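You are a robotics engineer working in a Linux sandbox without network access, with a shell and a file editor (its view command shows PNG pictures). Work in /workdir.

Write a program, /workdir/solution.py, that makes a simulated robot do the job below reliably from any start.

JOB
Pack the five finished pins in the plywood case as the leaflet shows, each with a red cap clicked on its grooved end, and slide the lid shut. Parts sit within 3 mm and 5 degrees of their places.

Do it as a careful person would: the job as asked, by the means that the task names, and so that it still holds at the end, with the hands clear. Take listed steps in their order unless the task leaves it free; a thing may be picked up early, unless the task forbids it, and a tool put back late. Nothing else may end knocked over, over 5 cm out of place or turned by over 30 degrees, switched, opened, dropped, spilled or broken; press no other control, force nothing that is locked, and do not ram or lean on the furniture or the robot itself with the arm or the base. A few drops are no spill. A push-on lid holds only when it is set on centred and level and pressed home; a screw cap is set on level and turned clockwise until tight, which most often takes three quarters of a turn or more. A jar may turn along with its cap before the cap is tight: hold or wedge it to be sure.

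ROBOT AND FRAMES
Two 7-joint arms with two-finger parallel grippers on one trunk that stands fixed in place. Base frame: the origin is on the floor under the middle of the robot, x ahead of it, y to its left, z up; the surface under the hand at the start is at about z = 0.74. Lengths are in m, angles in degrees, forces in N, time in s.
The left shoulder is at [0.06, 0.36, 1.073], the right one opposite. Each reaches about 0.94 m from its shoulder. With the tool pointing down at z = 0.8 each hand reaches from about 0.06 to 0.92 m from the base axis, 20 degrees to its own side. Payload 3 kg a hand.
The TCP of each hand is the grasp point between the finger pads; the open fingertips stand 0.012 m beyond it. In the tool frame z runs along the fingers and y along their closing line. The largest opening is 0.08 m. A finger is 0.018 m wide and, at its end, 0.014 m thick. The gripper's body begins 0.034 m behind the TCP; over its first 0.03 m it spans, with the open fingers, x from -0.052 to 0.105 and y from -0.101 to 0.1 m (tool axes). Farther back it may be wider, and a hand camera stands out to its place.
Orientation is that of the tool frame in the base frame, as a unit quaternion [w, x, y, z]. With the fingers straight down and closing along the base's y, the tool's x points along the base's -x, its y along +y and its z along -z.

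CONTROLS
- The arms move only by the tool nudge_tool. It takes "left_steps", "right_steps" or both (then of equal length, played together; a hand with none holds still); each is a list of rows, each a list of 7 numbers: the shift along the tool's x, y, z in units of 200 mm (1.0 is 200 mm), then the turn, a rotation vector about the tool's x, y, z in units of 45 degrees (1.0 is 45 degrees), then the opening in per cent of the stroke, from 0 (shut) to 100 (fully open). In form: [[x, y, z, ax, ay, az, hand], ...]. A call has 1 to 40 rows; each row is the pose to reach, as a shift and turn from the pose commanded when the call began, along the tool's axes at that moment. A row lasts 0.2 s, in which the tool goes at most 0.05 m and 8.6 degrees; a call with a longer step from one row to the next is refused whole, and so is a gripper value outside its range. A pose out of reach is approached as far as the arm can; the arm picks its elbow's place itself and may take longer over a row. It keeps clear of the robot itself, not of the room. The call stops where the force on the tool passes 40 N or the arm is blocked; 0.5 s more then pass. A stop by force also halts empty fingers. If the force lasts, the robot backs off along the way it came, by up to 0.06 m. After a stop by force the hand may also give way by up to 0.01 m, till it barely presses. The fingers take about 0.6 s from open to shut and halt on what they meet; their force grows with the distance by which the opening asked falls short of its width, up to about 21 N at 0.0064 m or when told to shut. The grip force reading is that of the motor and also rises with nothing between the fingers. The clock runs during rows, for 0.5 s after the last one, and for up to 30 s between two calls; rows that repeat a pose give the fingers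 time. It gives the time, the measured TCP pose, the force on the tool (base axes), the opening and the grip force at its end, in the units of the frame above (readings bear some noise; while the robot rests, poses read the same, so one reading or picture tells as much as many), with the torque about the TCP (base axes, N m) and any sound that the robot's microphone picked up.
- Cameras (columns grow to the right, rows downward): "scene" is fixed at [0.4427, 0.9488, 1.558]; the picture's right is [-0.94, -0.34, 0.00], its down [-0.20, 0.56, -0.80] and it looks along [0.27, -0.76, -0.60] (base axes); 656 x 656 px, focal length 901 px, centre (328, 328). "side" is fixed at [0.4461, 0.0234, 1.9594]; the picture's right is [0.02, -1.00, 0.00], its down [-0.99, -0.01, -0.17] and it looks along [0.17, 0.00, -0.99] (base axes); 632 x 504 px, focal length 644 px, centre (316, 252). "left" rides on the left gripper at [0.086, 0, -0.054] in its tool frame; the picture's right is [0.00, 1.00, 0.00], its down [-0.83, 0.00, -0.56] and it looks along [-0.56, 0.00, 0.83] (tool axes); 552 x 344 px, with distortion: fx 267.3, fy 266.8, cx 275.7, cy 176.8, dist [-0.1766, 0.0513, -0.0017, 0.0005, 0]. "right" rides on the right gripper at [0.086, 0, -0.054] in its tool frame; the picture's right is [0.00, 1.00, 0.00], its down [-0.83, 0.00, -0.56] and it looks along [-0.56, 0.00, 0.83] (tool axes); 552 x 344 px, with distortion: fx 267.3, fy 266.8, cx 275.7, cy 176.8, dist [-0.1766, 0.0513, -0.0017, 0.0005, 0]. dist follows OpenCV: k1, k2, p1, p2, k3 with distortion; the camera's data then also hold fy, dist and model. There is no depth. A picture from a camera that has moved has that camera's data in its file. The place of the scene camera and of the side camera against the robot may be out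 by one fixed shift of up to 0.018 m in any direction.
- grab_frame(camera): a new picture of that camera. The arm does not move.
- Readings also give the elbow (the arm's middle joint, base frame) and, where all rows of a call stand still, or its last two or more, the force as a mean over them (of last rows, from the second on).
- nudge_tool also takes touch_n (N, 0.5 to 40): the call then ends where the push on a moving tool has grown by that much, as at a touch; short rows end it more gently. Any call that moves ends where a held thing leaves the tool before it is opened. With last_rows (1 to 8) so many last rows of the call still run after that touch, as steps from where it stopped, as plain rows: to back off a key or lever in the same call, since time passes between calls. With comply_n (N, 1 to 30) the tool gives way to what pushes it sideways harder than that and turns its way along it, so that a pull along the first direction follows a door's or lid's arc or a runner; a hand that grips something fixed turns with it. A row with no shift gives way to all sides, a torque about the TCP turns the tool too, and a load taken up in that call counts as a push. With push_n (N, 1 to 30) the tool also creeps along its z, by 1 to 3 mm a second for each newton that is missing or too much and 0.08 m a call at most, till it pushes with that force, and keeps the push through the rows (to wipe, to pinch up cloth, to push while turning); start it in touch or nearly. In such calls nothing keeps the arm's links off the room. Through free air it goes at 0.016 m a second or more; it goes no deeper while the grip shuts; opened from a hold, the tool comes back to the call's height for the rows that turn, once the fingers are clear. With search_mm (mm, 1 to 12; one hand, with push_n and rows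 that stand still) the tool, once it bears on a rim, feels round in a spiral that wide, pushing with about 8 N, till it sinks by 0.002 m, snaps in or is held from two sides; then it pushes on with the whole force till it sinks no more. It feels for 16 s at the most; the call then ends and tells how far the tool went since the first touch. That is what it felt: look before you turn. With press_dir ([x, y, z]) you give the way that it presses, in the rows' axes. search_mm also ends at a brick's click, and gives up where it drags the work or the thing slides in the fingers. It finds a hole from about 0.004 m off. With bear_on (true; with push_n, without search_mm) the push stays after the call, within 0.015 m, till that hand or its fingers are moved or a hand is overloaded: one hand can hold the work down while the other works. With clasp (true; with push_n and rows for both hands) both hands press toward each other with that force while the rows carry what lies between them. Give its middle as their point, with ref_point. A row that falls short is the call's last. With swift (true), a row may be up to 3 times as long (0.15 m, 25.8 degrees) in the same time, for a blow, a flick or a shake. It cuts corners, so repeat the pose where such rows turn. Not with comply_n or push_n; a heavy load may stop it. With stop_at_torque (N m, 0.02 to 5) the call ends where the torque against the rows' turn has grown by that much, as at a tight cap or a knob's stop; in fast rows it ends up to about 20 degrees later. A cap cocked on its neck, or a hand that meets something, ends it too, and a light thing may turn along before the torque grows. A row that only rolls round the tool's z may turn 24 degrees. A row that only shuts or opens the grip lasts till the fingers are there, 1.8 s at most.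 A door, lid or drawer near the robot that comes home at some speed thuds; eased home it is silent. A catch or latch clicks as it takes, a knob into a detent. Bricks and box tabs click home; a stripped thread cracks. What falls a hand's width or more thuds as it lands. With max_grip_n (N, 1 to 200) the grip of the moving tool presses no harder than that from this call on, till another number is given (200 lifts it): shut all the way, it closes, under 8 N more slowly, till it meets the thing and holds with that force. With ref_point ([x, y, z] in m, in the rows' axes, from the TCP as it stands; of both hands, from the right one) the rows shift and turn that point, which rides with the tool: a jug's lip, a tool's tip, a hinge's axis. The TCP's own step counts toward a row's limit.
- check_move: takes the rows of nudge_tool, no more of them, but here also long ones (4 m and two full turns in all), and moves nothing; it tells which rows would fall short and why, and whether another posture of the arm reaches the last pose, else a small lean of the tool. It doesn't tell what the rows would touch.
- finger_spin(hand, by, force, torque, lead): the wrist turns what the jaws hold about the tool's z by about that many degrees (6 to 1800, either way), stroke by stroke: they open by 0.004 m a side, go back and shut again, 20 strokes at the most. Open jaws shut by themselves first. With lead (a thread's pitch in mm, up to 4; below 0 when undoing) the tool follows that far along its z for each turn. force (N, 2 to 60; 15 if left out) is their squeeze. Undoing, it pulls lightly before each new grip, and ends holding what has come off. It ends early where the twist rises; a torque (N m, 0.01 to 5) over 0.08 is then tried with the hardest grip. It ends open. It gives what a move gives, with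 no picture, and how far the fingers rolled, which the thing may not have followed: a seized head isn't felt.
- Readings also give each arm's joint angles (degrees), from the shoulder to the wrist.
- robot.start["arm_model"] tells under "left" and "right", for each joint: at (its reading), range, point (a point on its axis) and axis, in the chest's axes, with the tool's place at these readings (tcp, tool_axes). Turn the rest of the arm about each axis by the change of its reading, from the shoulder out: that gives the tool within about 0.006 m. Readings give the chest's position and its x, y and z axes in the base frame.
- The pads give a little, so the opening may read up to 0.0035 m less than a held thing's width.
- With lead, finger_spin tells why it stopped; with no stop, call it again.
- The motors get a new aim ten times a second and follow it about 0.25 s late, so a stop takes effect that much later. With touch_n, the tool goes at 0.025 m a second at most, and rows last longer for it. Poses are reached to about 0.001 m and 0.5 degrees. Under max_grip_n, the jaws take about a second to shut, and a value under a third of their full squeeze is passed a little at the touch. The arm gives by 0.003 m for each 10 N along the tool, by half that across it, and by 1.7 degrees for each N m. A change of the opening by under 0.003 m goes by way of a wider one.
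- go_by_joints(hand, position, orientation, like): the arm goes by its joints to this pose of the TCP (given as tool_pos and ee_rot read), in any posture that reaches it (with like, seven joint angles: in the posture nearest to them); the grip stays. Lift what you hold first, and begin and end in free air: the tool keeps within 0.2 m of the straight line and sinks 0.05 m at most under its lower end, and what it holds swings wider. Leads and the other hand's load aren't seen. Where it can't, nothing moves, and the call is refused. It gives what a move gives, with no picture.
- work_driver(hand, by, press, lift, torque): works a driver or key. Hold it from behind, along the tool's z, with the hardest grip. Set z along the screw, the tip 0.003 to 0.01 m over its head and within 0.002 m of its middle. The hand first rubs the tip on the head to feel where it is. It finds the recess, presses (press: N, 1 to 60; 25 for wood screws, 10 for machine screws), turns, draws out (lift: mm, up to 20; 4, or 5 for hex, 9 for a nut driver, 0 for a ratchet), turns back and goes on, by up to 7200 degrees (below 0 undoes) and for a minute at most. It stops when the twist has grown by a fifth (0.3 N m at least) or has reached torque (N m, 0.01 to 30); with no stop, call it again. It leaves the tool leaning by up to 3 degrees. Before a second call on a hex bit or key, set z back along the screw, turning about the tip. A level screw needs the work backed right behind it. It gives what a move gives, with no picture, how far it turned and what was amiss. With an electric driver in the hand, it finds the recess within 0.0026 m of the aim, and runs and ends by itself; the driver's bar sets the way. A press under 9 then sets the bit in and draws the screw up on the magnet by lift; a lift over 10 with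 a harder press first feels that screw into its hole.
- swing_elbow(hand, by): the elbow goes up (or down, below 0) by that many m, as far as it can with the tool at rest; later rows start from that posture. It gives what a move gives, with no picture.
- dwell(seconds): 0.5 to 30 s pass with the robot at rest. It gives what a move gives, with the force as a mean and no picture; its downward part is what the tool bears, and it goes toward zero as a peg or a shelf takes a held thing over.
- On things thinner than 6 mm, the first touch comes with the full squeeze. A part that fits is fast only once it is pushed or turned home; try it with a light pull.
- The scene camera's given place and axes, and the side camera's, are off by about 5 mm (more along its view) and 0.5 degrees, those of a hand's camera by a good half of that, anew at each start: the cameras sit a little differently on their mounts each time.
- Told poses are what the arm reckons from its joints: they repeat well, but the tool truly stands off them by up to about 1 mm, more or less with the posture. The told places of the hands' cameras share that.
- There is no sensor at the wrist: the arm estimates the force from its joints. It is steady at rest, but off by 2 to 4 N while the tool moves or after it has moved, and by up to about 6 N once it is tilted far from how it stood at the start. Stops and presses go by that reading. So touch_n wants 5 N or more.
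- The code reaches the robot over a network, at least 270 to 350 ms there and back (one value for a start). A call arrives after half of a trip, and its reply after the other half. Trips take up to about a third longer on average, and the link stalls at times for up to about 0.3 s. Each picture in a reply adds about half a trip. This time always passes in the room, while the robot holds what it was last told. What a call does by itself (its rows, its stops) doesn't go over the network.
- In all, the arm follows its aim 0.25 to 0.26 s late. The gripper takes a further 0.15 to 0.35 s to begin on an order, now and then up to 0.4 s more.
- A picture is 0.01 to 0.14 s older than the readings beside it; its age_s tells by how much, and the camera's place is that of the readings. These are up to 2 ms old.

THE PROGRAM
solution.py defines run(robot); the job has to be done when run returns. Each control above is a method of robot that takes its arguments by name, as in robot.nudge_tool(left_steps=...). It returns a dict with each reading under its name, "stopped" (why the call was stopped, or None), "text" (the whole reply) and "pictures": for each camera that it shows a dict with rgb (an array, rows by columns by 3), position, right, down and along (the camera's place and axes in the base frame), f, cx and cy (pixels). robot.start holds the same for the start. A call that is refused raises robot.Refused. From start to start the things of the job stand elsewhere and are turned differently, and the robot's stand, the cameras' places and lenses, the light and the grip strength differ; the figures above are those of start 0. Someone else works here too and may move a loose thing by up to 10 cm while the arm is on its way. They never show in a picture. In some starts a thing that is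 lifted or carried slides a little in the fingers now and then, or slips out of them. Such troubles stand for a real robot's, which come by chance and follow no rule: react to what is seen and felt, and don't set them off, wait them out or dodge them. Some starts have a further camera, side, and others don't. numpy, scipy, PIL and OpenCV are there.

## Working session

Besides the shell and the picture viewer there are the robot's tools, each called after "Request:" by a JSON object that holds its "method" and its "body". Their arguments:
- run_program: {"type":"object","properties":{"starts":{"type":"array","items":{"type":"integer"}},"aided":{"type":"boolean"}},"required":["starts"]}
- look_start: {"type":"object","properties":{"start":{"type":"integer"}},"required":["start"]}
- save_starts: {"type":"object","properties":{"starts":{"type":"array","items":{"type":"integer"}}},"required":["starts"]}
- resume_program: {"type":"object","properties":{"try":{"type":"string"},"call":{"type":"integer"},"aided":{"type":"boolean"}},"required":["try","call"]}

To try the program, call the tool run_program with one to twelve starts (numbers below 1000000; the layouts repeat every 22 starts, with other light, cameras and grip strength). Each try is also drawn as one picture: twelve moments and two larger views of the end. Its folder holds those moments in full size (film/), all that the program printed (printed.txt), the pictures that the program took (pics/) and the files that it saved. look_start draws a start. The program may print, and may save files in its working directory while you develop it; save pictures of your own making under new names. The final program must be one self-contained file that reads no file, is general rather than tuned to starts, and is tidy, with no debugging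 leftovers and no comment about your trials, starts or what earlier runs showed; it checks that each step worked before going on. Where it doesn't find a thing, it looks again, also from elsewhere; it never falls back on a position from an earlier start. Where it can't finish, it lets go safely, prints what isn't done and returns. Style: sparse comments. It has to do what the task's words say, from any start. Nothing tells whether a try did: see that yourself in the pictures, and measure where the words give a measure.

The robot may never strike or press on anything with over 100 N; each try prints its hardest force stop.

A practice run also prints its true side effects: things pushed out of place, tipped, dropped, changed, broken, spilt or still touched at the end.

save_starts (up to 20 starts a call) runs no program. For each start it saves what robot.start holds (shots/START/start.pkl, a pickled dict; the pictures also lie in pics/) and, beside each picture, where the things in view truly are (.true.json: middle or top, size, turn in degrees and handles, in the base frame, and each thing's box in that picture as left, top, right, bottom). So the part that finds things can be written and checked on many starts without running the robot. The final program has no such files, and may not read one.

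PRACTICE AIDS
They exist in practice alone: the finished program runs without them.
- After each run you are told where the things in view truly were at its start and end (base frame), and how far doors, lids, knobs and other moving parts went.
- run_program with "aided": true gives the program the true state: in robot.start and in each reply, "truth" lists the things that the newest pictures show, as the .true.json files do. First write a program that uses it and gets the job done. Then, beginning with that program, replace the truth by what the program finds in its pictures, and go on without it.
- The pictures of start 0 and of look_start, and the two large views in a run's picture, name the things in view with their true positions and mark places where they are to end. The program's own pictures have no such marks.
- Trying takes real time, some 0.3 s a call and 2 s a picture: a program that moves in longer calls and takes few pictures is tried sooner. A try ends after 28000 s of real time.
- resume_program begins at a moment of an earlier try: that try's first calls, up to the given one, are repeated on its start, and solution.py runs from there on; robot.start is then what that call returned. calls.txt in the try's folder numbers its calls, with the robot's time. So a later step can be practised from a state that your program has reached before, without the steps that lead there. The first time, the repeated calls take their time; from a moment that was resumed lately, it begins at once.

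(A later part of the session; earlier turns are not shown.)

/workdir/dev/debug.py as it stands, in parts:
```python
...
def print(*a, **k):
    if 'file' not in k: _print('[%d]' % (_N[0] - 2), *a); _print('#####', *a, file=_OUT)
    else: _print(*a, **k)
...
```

View /workdir/runs/031_start124/film.png

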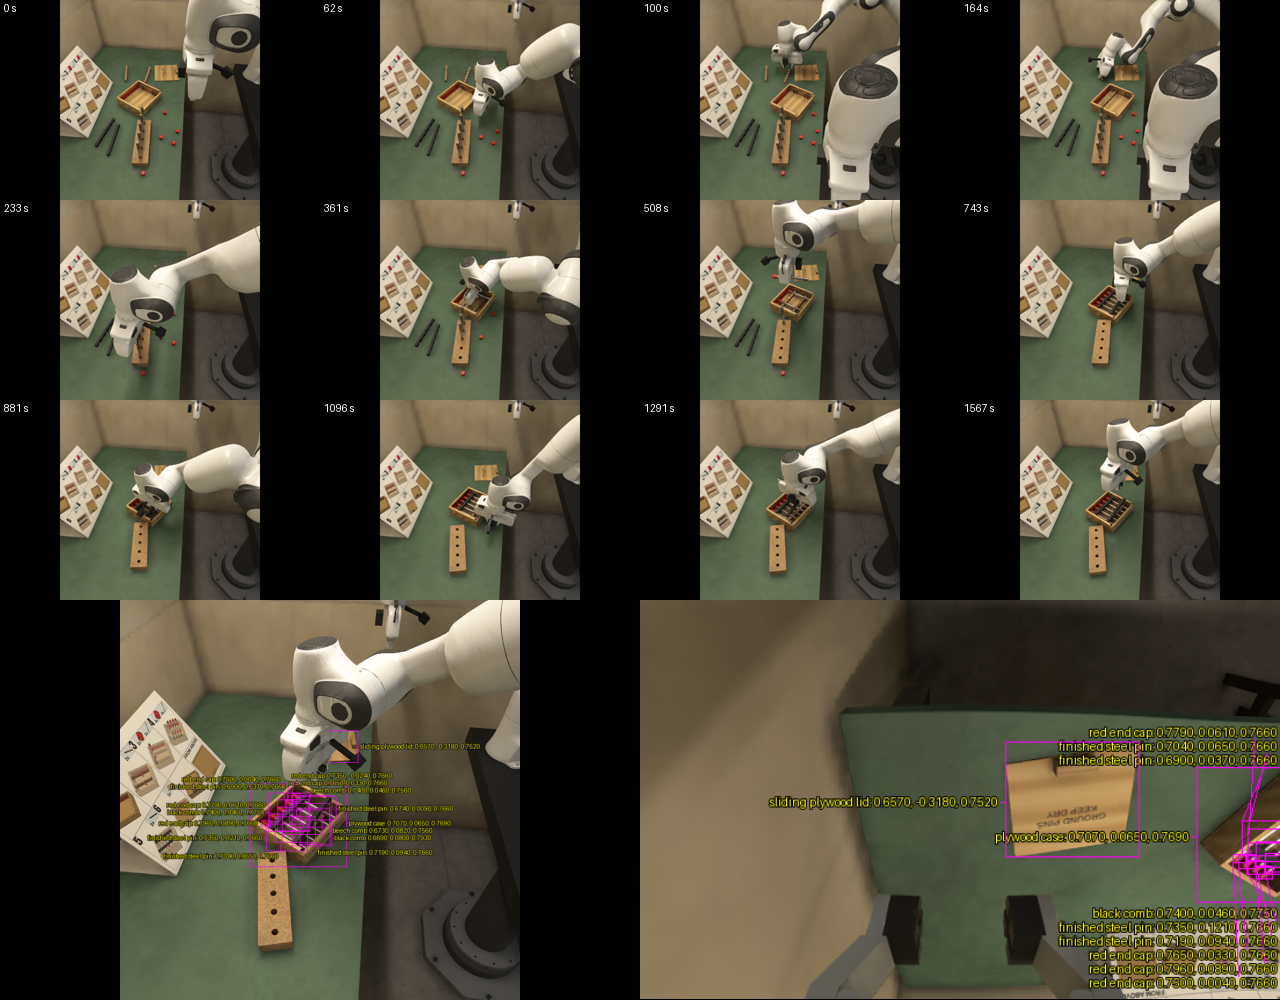

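```bash
cd /workdir && ls runs/031_start124 runs/031_start124/pics | head -30; ls runs/031_start124/pics | wc -l; sed -n '300,400p' runs/031_start124/calls.txt | cut -c1-170; cat tools/see.py
```

```text
runs/031_start124:
calls.txt
film
film.png
pics
printed.txt
solution.py

runs/031_start124/pics:
000_left.json
000_left.png
000_right.json
000_right.png
000_scene.json
000_scene.png
000_side.json
000_side.png
004_left.json
004_left.png
006_left.json
006_left.png
009_left.json
009_left.png
011_left.json
011_left.png
014_left.json
014_left.png
018_right.json
018_right.png
020_right.json
280
300 663.4 s grab_frame
301 666.4 s nudge_tool
302 668.4 s nudge_tool
303 673.2 s nudge_tool
304 675.9 s nudge_tool
305 676.2 s grab_frame
306 681.6 s nudge_tool
307 682.0 s grab_frame
308 684.1 s nudge_tool
309 686.2 s nudge_tool
310 687.6 s nudge_tool
311 689.5 s nudge_tool
312 692.8 s nudge_tool
313 693.1 s grab_frame
314 695.8 s nudge_tool
315 700.4 s nudge_tool
316 701.9 s nudge_tool
317 704.2 s nudge_tool
318 705.6 s nudge_tool
319 708.0 s nudge_tool
320 709.5 s nudge_tool
321 711.6 s nudge_tool
322 715.6 s nudge_tool
323 716.0 s grab_frame
324 717.9 s nudge_tool
325 719.6 s nudge_tool
326 721.2 s nudge_tool
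327 723.7 s nudge_tool
328 724.0 s grab_frame
329 728.0 s nudge_tool
330 728.4 s grab_frame
331 732.3 s nudge_tool
332 732.6 s grab_frame
333 743.0 s nudge_tool
334 743.3 s grab_frame
335 747.1 s nudge_tool
336 747.5 s grab_frame
337 751.8 s nudge_tool
338 752.1 s grab_frame
339 763.3 s nudge_tool
340 766.6 s nudge_tool
341 766.9 s grab_frame
342 768.9 s nudge_tool
343 771.0 s nudge_tool
344 772.5 s nudge_tool
345 774.3 s nudge_tool
346 780.2 s nudge_tool
347 782.5 s nudge_tool
348 782.9 s grab_frame
349 785.5 s nudge_tool
350 789.9 s nudge_tool
351 791.4 s nudge_tool
352 793.8 s nudge_tool
353 795.2 s nudge_tool
354 797.5 s nudge_tool
355 798.9 s nudge_tool
356 801.0 s nudge_tool
357 805.0 s nudge_tool
358 805.4 s grab_frame
359 807.4 s nudge_tool
360 809.1 s nudge_tool
361 810.9 s nudge_tool
362 813.4 s nudge_tool
363 813.7 s grab_frame
364 817.5 s nudge_tool
365 817.9 s grab_frame
366 821.9 s nudge_tool
367 822.3 s grab_frame
368 833.1 s nudge_tool
369 833.5 s grab_frame
370 837.3 s nudge_tool
371 837.7 s grab_frame
372 841.7 s nudge_tool
373 842.1 s grab_frame
374 853.9 s nudge_tool
375 857.2 s nudge_tool
376 857.5 s grab_frame
377 859.5 s nudge_tool
378 861.6 s nudge_tool
379 863.1 s nudge_tool
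380 865.0 s nudge_tool
381 870.9 s nudge_tool
382 873.1 s nudge_tool
383 873.5 s grab_frame
384 876.1 s nudge_tool
385 880.7 s nudge_tool
386 882.2 s nudge_tool
387 884.5 s nudge_tool
388 886.0 s nudge_tool
389 888.4 s nudge_tool
390 889.8 s nudge_tool
391 891.9 s nudge_tool
392 896.0 s nudge_tool
393 896.3 s grab_frame
394 898.4 s nudge_tool
395 900.1 s nudge_tool
396 901.8 s nudge_tool
397 904.2 s nudge_tool
398 904.6 s grab_frame
399 908.7 s nudge_tool
400 909.0 s grab_frame
from dev import *
ims=[]; k=int(os.environ.get('K',2))
for a in sys.argv[1:]:
    if not a.isdigit(): E={e['n']:e for e in run_shots('/workdir/runs/'+a)}; name=a; continue
    n=int(a); e=E[min(E,key=lambda m:abs(m-n))]; s=shot_of(e)
    im=draw(s,[] if os.environ.get('RAW') else [Thing(*f) for f in e['fits']],k); cv2.putText(im,name+' '+str(e['n']),(5,20),0,0.6,(0,255,255),2); ims.append(im)
tile(ims,'/workdir/view/a.png',int(os.environ.get('C',2)))
```

```bash
cd /workdir && ls runs/031_start124/pics | grep png | sed -n '60,100p' | tr '\n' ' '; cat tools/montage.py; ./py - <<'EOF'
import cv2, numpy as np, glob
fs=['313_left','323_left','328_left','348_left','358_left','363_left']
import os
ims=[]
for f in fs:
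    n=int(f[:3]); c=[g for g in glob.glob('/workdir/runs/031_start124/pics/*_left.png')]
    g=min(c,key=lambda g:abs(int(os.path.basename(g)[:3])-n))
    im=cv2.resize(cv2.imread(g),None,fx=1.6,fy=1.6,interpolation=cv2.INTER_CUBIC); cv2.putText(im,os.path.basename(g),(5,20),0,0.6,(0,255,255),2); ims.append(im)
cv2.imwrite('/workdir/view/a.png',np.vstack([np.hstack(ims[i:i+2]) for i in (0,2,4)]))
EOF
```

```text
354_left.png 360_left.png 371_left.png 376_left.png 378_left.png 380_left.png 383_left.png 385_left.png 387_left.png 390_left.png 398_left.png 408_left.png 413_left.png 415_left.png 417_left.png 420_left.png 422_left.png 424_left.png 427_left.png 434_left.png 445_left.png 450_left.png 452_left.png 454_left.png 456_left.png 459_left.png 461_left.png 464_left.png 471_left.png 482_left.png 487_left.png 489_left.png 491_left.png 493_left.png 495_left.png 497_left.png 501_left.png 512_right.png 520_right.png 523_left.png 530_left.png import sys,cv2,numpy as np
def montage(files,out,cols=4,w=480,labels=None):
    ims=[]
    for i,f in enumerate(files):
        im=cv2.imread(f) if isinstance(f,str) else f
        h=int(im.shape[0]*w/im.shape[1]); im=cv2.resize(im,(w,h),interpolation=cv2.INTER_AREA if w<im.shape[1] else cv2.INTER_CUBIC)
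        lab=labels[i] if labels else (f if isinstance(f,str) else str(i))
        cv2.putText(im,lab[-32:],(4,14),0,0.45,(0,255,255),1); ims.append(im)
    H=max(i.shape[0] for i in ims)
    ims=[np.pad(i,((0,H-i.shape[0]),(0,0),(0,0))) for i in ims]
    while len(ims)%cols: ims.append(np.zeros_like(ims[0]))
    cv2.imwrite(out,np.vstack([np.hstack(ims[i:i+cols]) for i in range(0,len(ims),cols)]))
if __name__=='__main__':
    montage(sys.argv[4:],sys.argv[1],int(sys.argv[2]),int(sys.argv[3]))
```

View /workdir/view/a.png

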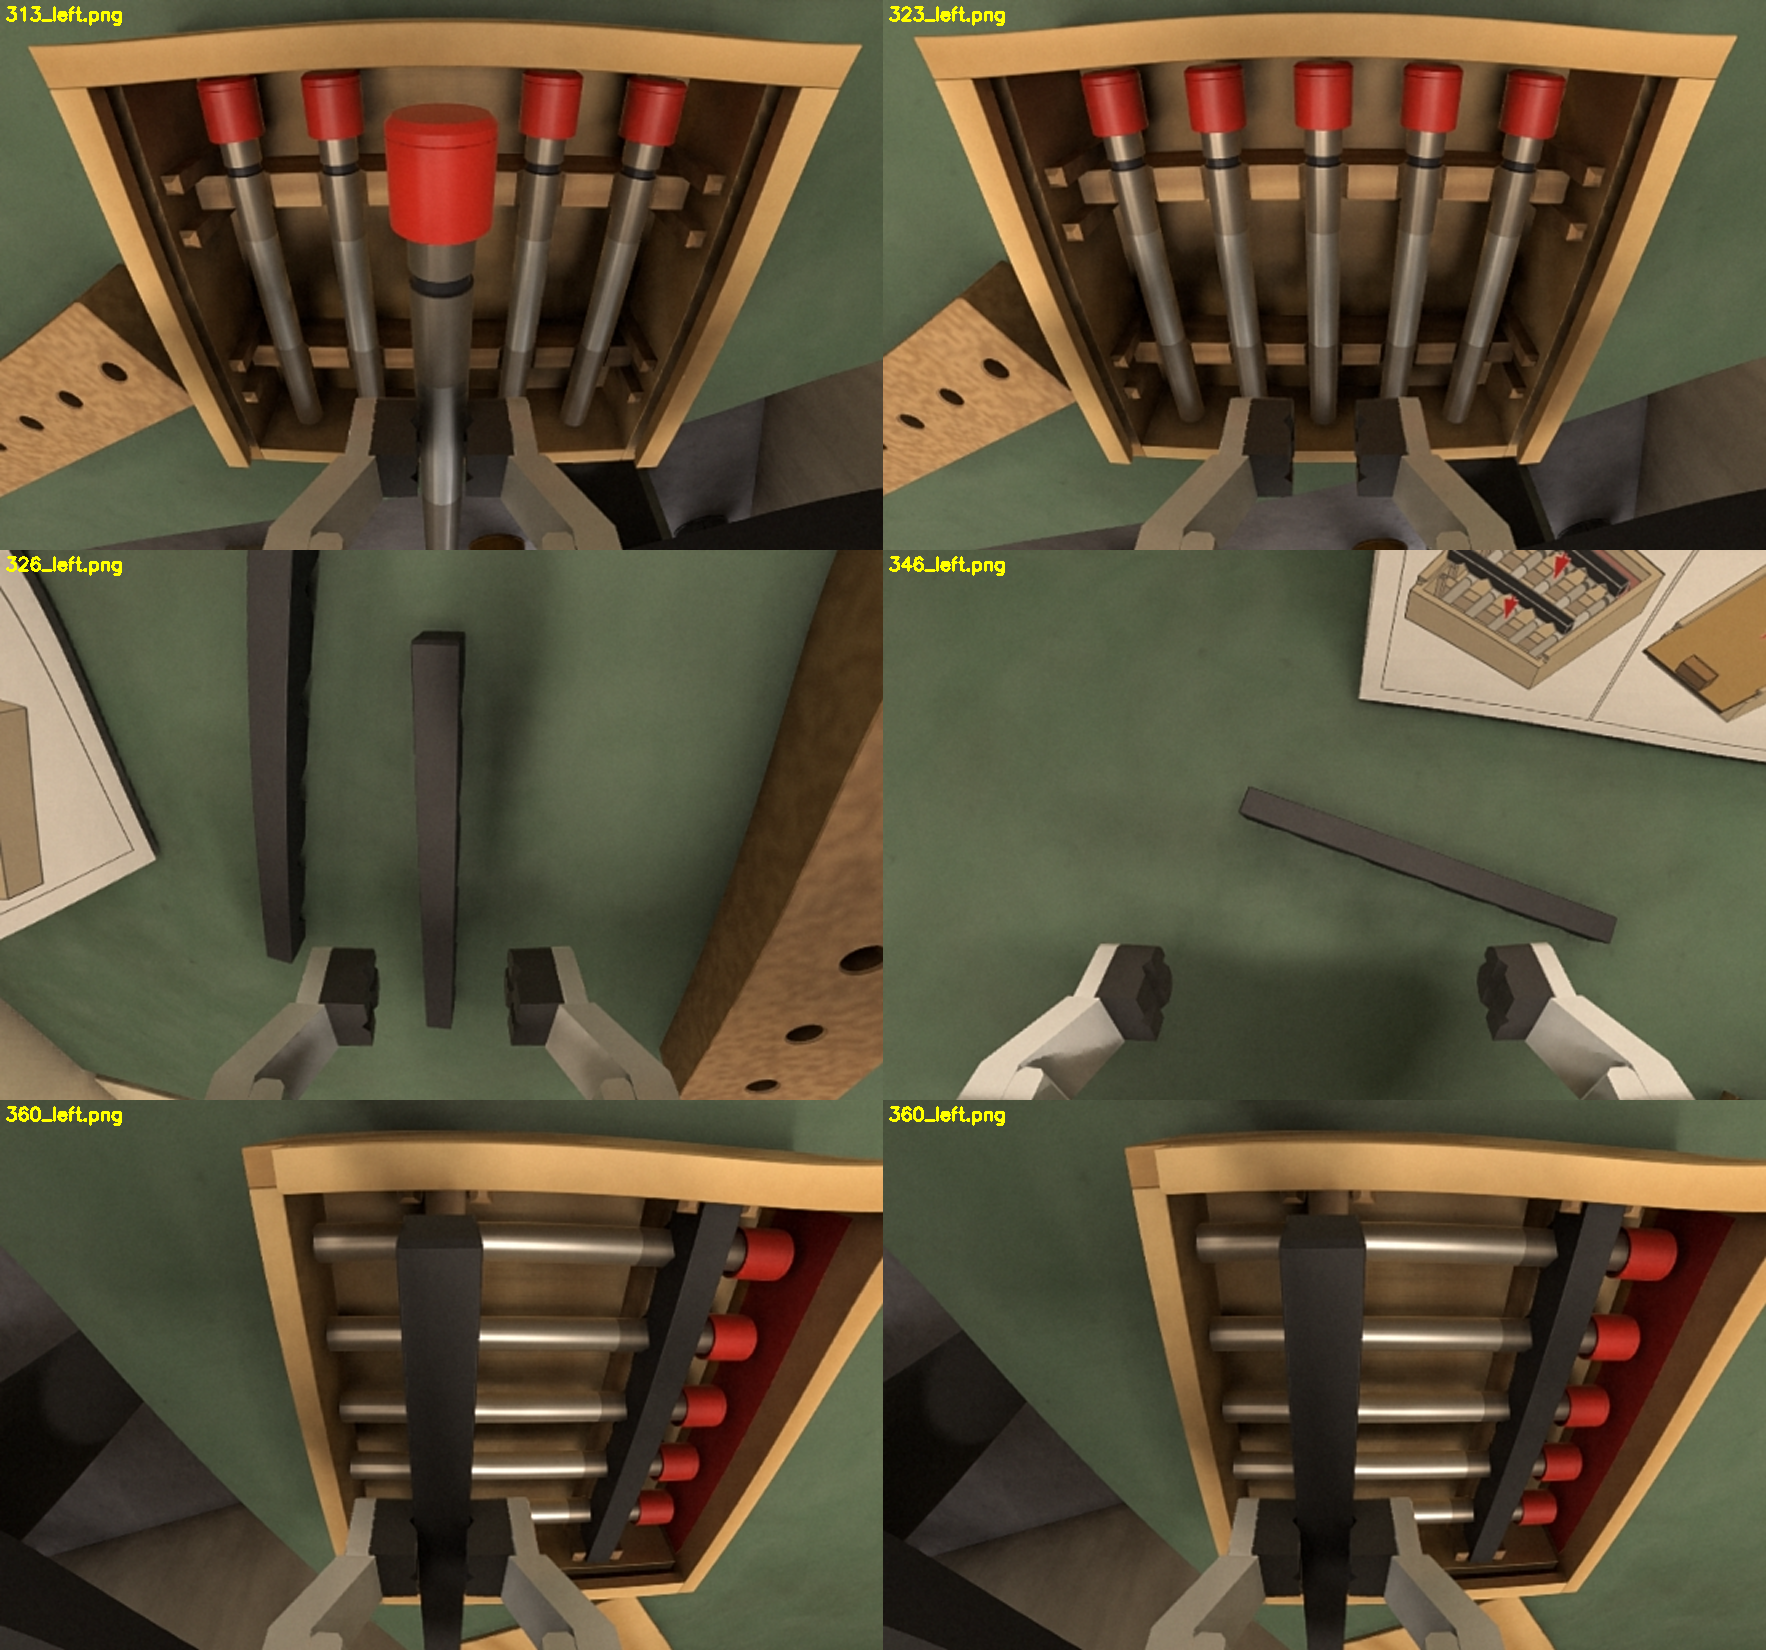

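```bash
cd /workdir && ls -la --time-style=full-iso runs/031_start124 runs/031_start121; ls runs | tail -5; wc -l runs/031_start124/calls.txt; tail -2 runs/031_start124/calls.txt; grep grab runs/031_start124/calls.txt | awk '{printf $1" "}'; echo; ls runs/031_start124/pics | grep png | tr '\n' ' '; cat runs/031_start124/printed.txt
```

```text
runs/031_start121:
total 1232
drwxr-xr-x  4 agent agent    4096 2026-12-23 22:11:56.007351669 +0000 .
drwxr-xr-x 52 agent agent    4096 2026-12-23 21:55:46.935310795 +0000 ..
-rw-r--r--  1 agent agent    7960 1970-01-01 00:00:00.000000000 +0000 calls.txt
drwxr-xr-x  2 agent agent    4096 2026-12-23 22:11:55.975351667 +0000 film
-rw-r--r--  1 agent agent 1133186 1970-01-01 00:00:00.000000000 +0000 film.png
drwxr-xr-x  2 agent agent    4096 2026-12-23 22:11:24.292668677 +0000 pics
-rw-r--r--  1 agent agent     105 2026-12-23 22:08:29.519342959 +0000 printed.txt
-rw-r--r--  1 agent agent   94819 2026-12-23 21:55:46.941861922 +0000 solution.py

runs/031_start124:
total 1228
drwxr-xr-x  4 agent agent    4096 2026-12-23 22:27:19.655390627 +0000 .
drwxr-xr-x 52 agent agent    4096 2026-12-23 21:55:46.935310795 +0000 ..
-rw-r--r--  1 agent agent   15127 1970-01-01 00:00:00.000000000 +0000 calls.txt
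drwxr-xr-x  2 agent agent    4096 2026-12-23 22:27:19.599390624 +0000 film
-rw-r--r--  1 agent agent 1112517 1970-01-01 00:00:00.000000000 +0000 film.png
drwxr-xr-x  2 agent agent   12288 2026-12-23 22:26:24.910547889 +0000 pics
-rw-r--r--  1 agent agent     678 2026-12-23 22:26:25.795388355 +0000 printed.txt
-rw-r--r--  1 agent agent   94819 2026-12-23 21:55:46.691310785 +0000 solution.py
028_start18
029_start19
030_start21
031_start121
031_start124
653 runs/031_start124/calls.txt
652 1565.1 s nudge_tool
653 1566.7 s nudge_tool
3 5 7 9 11 14 16 18 20 23 34 42 44 50 56 59 60 65 67 68 73 76 82 88 91 97 109 118 125 128 134 144 153 162 165 171 184 193 202 205 211 224 233 239 241 247 260 269 278 281 288 297 299 300 305 307 313 323 328 330 332 334 336 338 341 348 358 363 365 367 369 371 373 376 383 393 398 400 402 404 406 408 411 418 428 433 435 437 439 441 443 446 457 465 468 474 484 489 492 495 498 500 502 505 512 522 527 529 531 533 535 537 540 547 557 562 564 566 568 570 572 575 587 595 598 605 615 620 622 624 626 628 630 633 640 650 
000_left.png 000_right.png 000_scene.png 000_side.png 004_left.png 006_left.png 009_left.png 011_left.png 014_left.png 018_right.png 020_right.png 023_right.png 025_right.png 029_left.png 044_right.png 054_right.png 058_right.png 065_right.png 074_right.png 078_right.png 079_right.png 085_right.png 088_right.png 089_right.png 095_right.png 099_right.png 106_right.png 114_right.png 118_left.png 125_left.png 138_left.png 149_left.png 156_left.png 160_left.png 167_left.png 178_left.png 188_left.png 198_left.png 201_left.png 208_left.png 222_left.png 232_left.png 241_left.png 245_left.png 251_left.png 265_left.png 275_left.png 281_left.png 283_left.png 290_left.png 304_left.png 313_left.png 323_left.png 326_left.png 334_left.png 343_left.png 345_left.png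 346_left.png 352_left.png 354_left.png 360_left.png 371_left.png 376_left.png 378_left.png 380_left.png 383_left.png 385_left.png 387_left.png 390_left.png 398_left.png 408_left.png 413_left.png 415_left.png 417_left.png 420_left.png 422_left.png 424_left.png 427_left.png 434_left.png 445_left.png 450_left.png 452_left.png 454_left.png 456_left.png 459_left.png 461_left.png 464_left.png 471_left.png 482_left.png 487_left.png 489_left.png 491_left.png 493_left.png 495_left.png 497_left.png 501_left.png 512_right.png 520_right.png 523_left.png 530_left.png 540_left.png 545_left.png 548_left.png 551_left.png 555_left.png 557_left.png 559_left.png 562_left.png 569_left.png 580_left.png 585_left.png 587_left.png 589_left.png 591_left.png 593_left.png 595_left.png 598_left.png 606_left.png 616_left.png 621_left.png 623_left.png 625_left.png 627_left.png 629_left.png 632_left.png 635_left.png 647_right.png 655_right.png 658_left.png 666_left.png 676_left.png 681_left.png 683_left.png 685_left.png 687_left.png 689_left.png 691_left.png 695_left.png 702_left.png 712_left.png Setback: not all is in its place after the black comb was let go.
Setback: not all is in its place after the black comb was let go.
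Setback: not all is in its place after the black comb was let go.
Setback: not all is in its place after the black comb was let go.
Setback: not all is in its place after the black comb was let go.
Setback: not all is in its place after the black comb was let go.
Setback: not all is in its place after the black comb was let go.
Setback: not all is in its place after the black comb was let go.
Setback: not all is in its place after the black comb was let go.
Not done, as there were too many setbacks. Still to go in: 1 x black comb, 1 x lid.
```

```bash
cd /workdir && P=runs/031_start124/pics; python3 tools/montage.py view/a.png 3 620 $P/334_left.png $P/343_left.png $P/371_left.png $P/398_left.png $P/408_left.png $P/434_left.png $P/445_left.png $P/471_left.png $P/482_left.png $P/530_left.png $P/540_left.png $P/580_left.png
```

```text
(no output)
```

View /workdir/view/a.png

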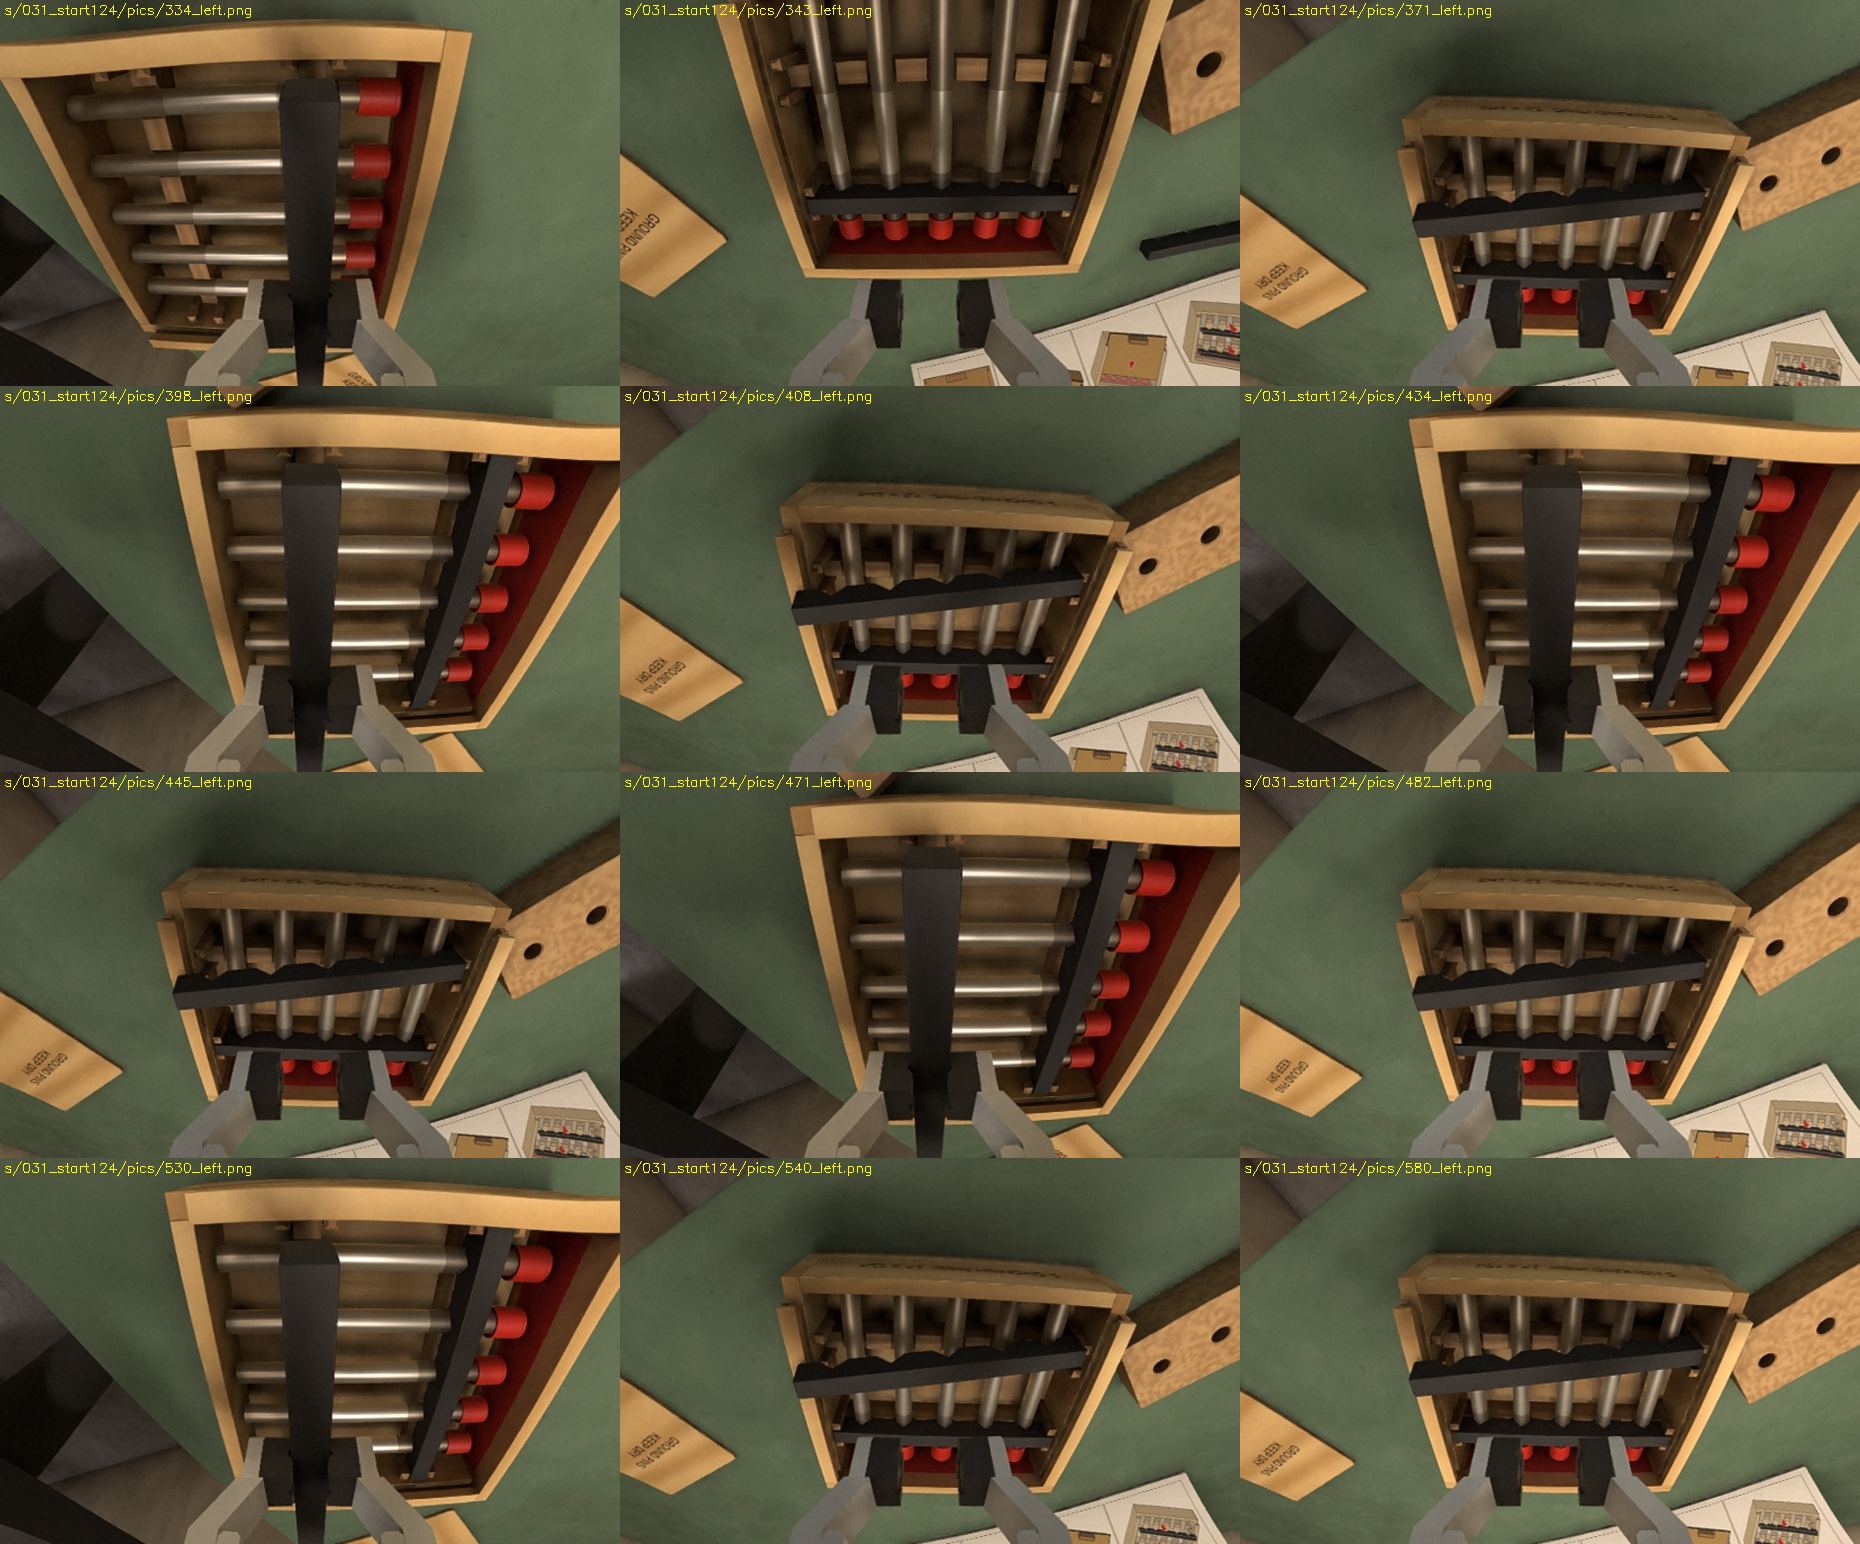

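```bash
cd /workdir && cat tools/snap.py; ./py - <<'EOF'
import glob,os,pickle
from dev import *
g=[int(l.split()[0]) for l in open('/workdir/runs/031_start124/calls.txt') if 'grab' in l]
p=sorted(int(os.path.basename(f)[:3]) for f in glob.glob('/workdir/runs/031_start124/pics/*.png') if not os.path.basename(f).startswith('000'))
print(len(g),len(p)); m=dict(zip(p,g)); print({k:m[k] for k in (323,326,334,343,345,346,352,354,360,371)})
EOF
P=runs/031_start124/pics; ./py - <<'EOF'
import cv2, numpy as np
ims=[]
for f in ('371','408','540','580'):
    im=cv2.imread('/workdir/runs/031_start124/pics/%s_left.png'%f)[70:250,340:520]
    im=(255*(im/255.)**0.7).astype(np.uint8)
    ims.append(cv2.resize(im,None,fx=4,fy=4,interpolation=cv2.INTER_CUBIC))
cv2.imwrite('/workdir/view/a.png',np.vstack([np.hstack(ims[:2]),np.hstack(ims[2:])]))
EOF
```

```text
# snap.py RUN n -> dev/x_resume.py
import pickle,sys
S=pickle.load(open('/workdir/runs/%s/snap.pkl'%sys.argv[1],'rb'))
if len(sys.argv)<3: print([(n,len(s['packed'])) for n,s in S.items()])
else: open('/workdir/dev/x_resume.py','w').write('\nRESUME = %r\n'%pickle.dumps(S[int(sys.argv[2])]))
136 136
{323: 278, 326: 281, 334: 288, 343: 297, 345: 299, 346: 300, 352: 305, 354: 307, 360: 313, 371: 323}
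```

View /workdir/view/a.png

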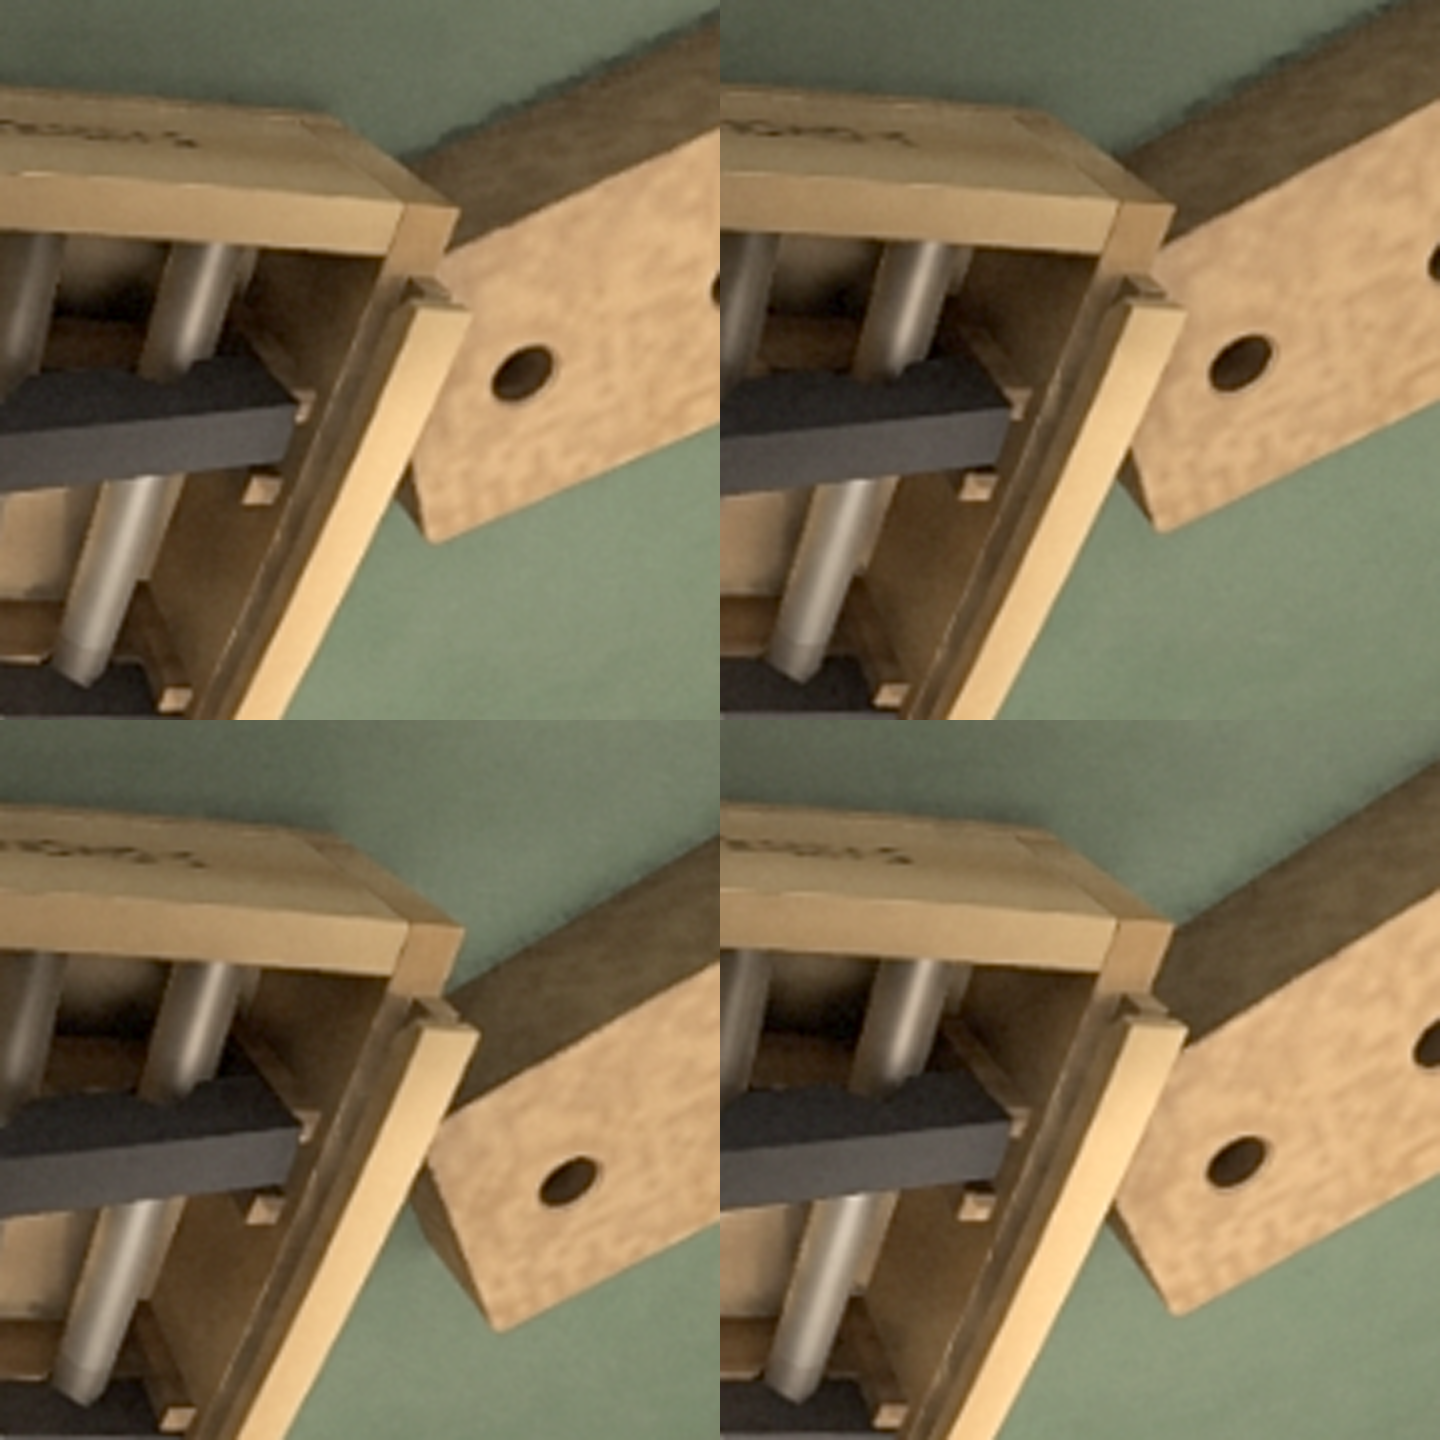

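```bash
cd /workdir && cat tools/dev.py; cat dev/x_ins.py dev/x_off.py; cat runs/031_start124/pics/360_left.json | head -c 900; uptime
```

```text
import sys,json,glob,pickle,os,time
sys.path.insert(0,'/workdir/tools')
_src=''.join(open(f).read() for f in sorted(glob.glob('/workdir/src/[a-z]_*.py')))
exec(compile(_src,'solution','exec'))
from montage import montage
np.set_printoptions(precision=2,suppress=True,linewidth=200)
NOM=np.eye(4); NOM[:3,3]=[86,0,-54]
def _nom():
    s=pickle.load(open('/workdir/shots/0/start.pkl','rb')); p=s['pictures']['right']
    tool=tpose(s,'right'); return inv(tool)@Shot(p,tool,80,np.eye(4)).told
def tpose(r,h):
    q=r[h+'_ee_rot']; T=shift(*1000*np.array(r[h+'_tool_pos'])); T[:3,:3]=Rotation.from_quat([*q[1:],q[0]]).as_matrix(); return T
NOM=_nom()
def shot_file(f,opening=80,mount=np.eye(4)):
    p=json.load(open(f.replace('.png','.json'))); p['rgb']=cv2.imread(f)[:,:,::-1].copy()
    return Shot(p,Shot.told_pose(p)@inv(NOM),opening,mount)
def shot_log(e,mount=np.eye(4)):
    t,h,x=e; return Shot(x['pictures'][h],tpose(x['reading'],h),1000*x['reading'][h+'_width'],mount)
def draw(shot,things,k=3,box=None,gamma=0.7,others=()):
    im=cv2.resize((255*(shot.lens['rgb'][:,:,::-1]/255.)**gamma).astype(np.uint8),None,fx=k,fy=k,interpolation=cv2.INTER_CUBIC)
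    allp=[]
    for t in things:
        _,px,n,_,_=shot.outline(SHAPES[t.kind],t.pose,others); allp.append(px)
        for q in px: cv2.circle(im,tuple(int(z) for z in ((q+0.5)*k-0.5).round()),1 if k>2 else 0,(255,255,0),-1)
        if len(px) and box is None: cv2.putText(im,'%s %.2f'%(t.kind[:5],t.score),tuple(int(z) for z in px.min(0)*k),0,0.45,(0,255,255),1)
    if box=='auto':
        a=np.concatenate(allp); box=[*np.maximum(a.min(0)-10,0).astype(int),*(a.max(0)+10).astype(int)]
    return im if box is None else im[box[1]*k:box[3]*k,box[0]*k:box[2]*k]
def show(p): return np.r_[p[:3,3]-[0,0,TABLE],untwist(p)[3:]]
def tile(ims,out,cols):
    H=max(i.shape[0] for i in ims);W=max(i.shape[1] for i in ims)
    ims=[np.pad(i,((0,H-i.shape[0]),(0,W-i.shape[1]),(0,0))) for i in ims]
    while len(ims)%cols: ims.append(np.zeros_like(ims[0]))
    cv2.imwrite(out,np.vstack([np.hstack(ims[i:i+cols]) for i in range(0,len(ims),cols)]))
def run_shots(d):
    L=pickle.load(open(d+'/log.pkl','rb')); fs=[f for f in sorted(glob.glob(d+'/pics/*.png'),key=lambda f:int(os.path.basename(f).split('_')[0])) if not os.path.basename(f).startswith('000')]
    fs=fs[len(fs)-len(L):] if len(fs)>=len(L) else fs
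    out=[]
    for e,f in zip(L,fs):
        e=dict(e); e['file']=f; out.append(e)
    return out
def shot_of(e,mount=None): 
    s=shot_file(e['file'],e['opening'],e['mount'] if mount is None else mount); return s
NM={'plywood case':'case','sliding plywood lid':'lid','beech comb':'beech comb','black comb':'black comb','red end cap':'cap'}
def true_things(n):
    from layouts import truth
    ts=truth(n%22); T=[Thing(NM[o['name']],on_table(1000*o['centre'][0],1000*o['centre'][1],o['yaw']+90),1) for o in ts if o['name'] in NM]
    P=[o for o in ts if 'pin' in o['name']]; T.append(Thing('block',on_table(*1000*np.mean([o['centre'][:2] for o in P],0),P[0]['yaw']+90),1))
    return T


def _truth(case):
    T = _TRUTH[0]; c = [o for o in T if o['name'].endswith('case') or o['name'] == 'case' or 'case' in o['name']][0]
    P = shift(*1000 * np.array(c['centre'][:2]), TABLE) @ turn(z=c['yaw'] + 90)
    return [(apply(inv(P), 1000 * np.array(o['centre'])), o['tilt'], round(o['yaw'] - c['yaw'], 1)) for o in T if 'black' in o['name'] and abs(apply(inv(P), 1000 * np.array(o['centre']))[0] - _SLOT[0]) < 20]
_SLOT = [0]; _HELD = [None]
_let_go = Arm.let_go
def _lg(self, wider, back=40.0):
    if back == 60 and self.load:
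        st = self.stopped; self.look(); _HELD[0] = (bool(st), round(self.tool[2, 3] - TABLE, 1), _truth(_JOB[0].bench.one('case')))
    _let_go(self, wider, back)
Arm.let_go = _lg
def _work(self):
    part = self.bench.todo()[0]; _SLOT[0] = part.pose[0, 3]
    for rep in range(globals().get("REPS", 14)):
      try:
        self.account()
        if part in self.bench.packed:
            self.bench.packed.remove(part); self.bench.loose.append(Thing(part.kind, self.bench.one('case').pose @ part.pose))
        before = self.bring_case().pose
        try: self.pack_comb(part)
        finally: note('   REP', _HELD[0], 'after', _truth(self.bench.one('case')), 'case', untwist(inv(before) @ self.bench.one('case').pose)[[0, 1, 5]]); _HELD[0] = None
      except Setback as s:
        print('SETBACK', s); self.draw_back()
        if s.doubted: self.doubt(s.doubted)
        self.empty_hands()
    raise Impasse('test')
Job.work = _work

_hover = Handler.hover; _K = [0]
def _hv(self, arm, thing, over):
    s = _hover(self, arm, thing, over)
    if thing.kind == 'case':
        k = (2, 3, 4, 5, 3, 4, 5, 6)[_K[0] % 8]; _K[0] += 1
        thing.pose = thing.pose @ shift(y=-arm.sign * k); note('   OFFSET', k)
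    return s
Handler.hover = _hv
{"position": [0.7069, 0.1138, 0.895], "right": [0.9201, -0.3915, -0.0005], "down": [-0.3231, -0.76, 0.5641], "along": [-0.2212, -0.5188, -0.8258], "f": 267.3, "cx": 275.7, "cy": 176.8, "fy": 266.8, "dist": [-0.1766, 0.0513, -0.0017, 0.0005, 0], "model": "radial", "age_s": 0.101} 23:37:03 up 11:10,  0 users,  load average: 0.07, 0.02, 0.00
```

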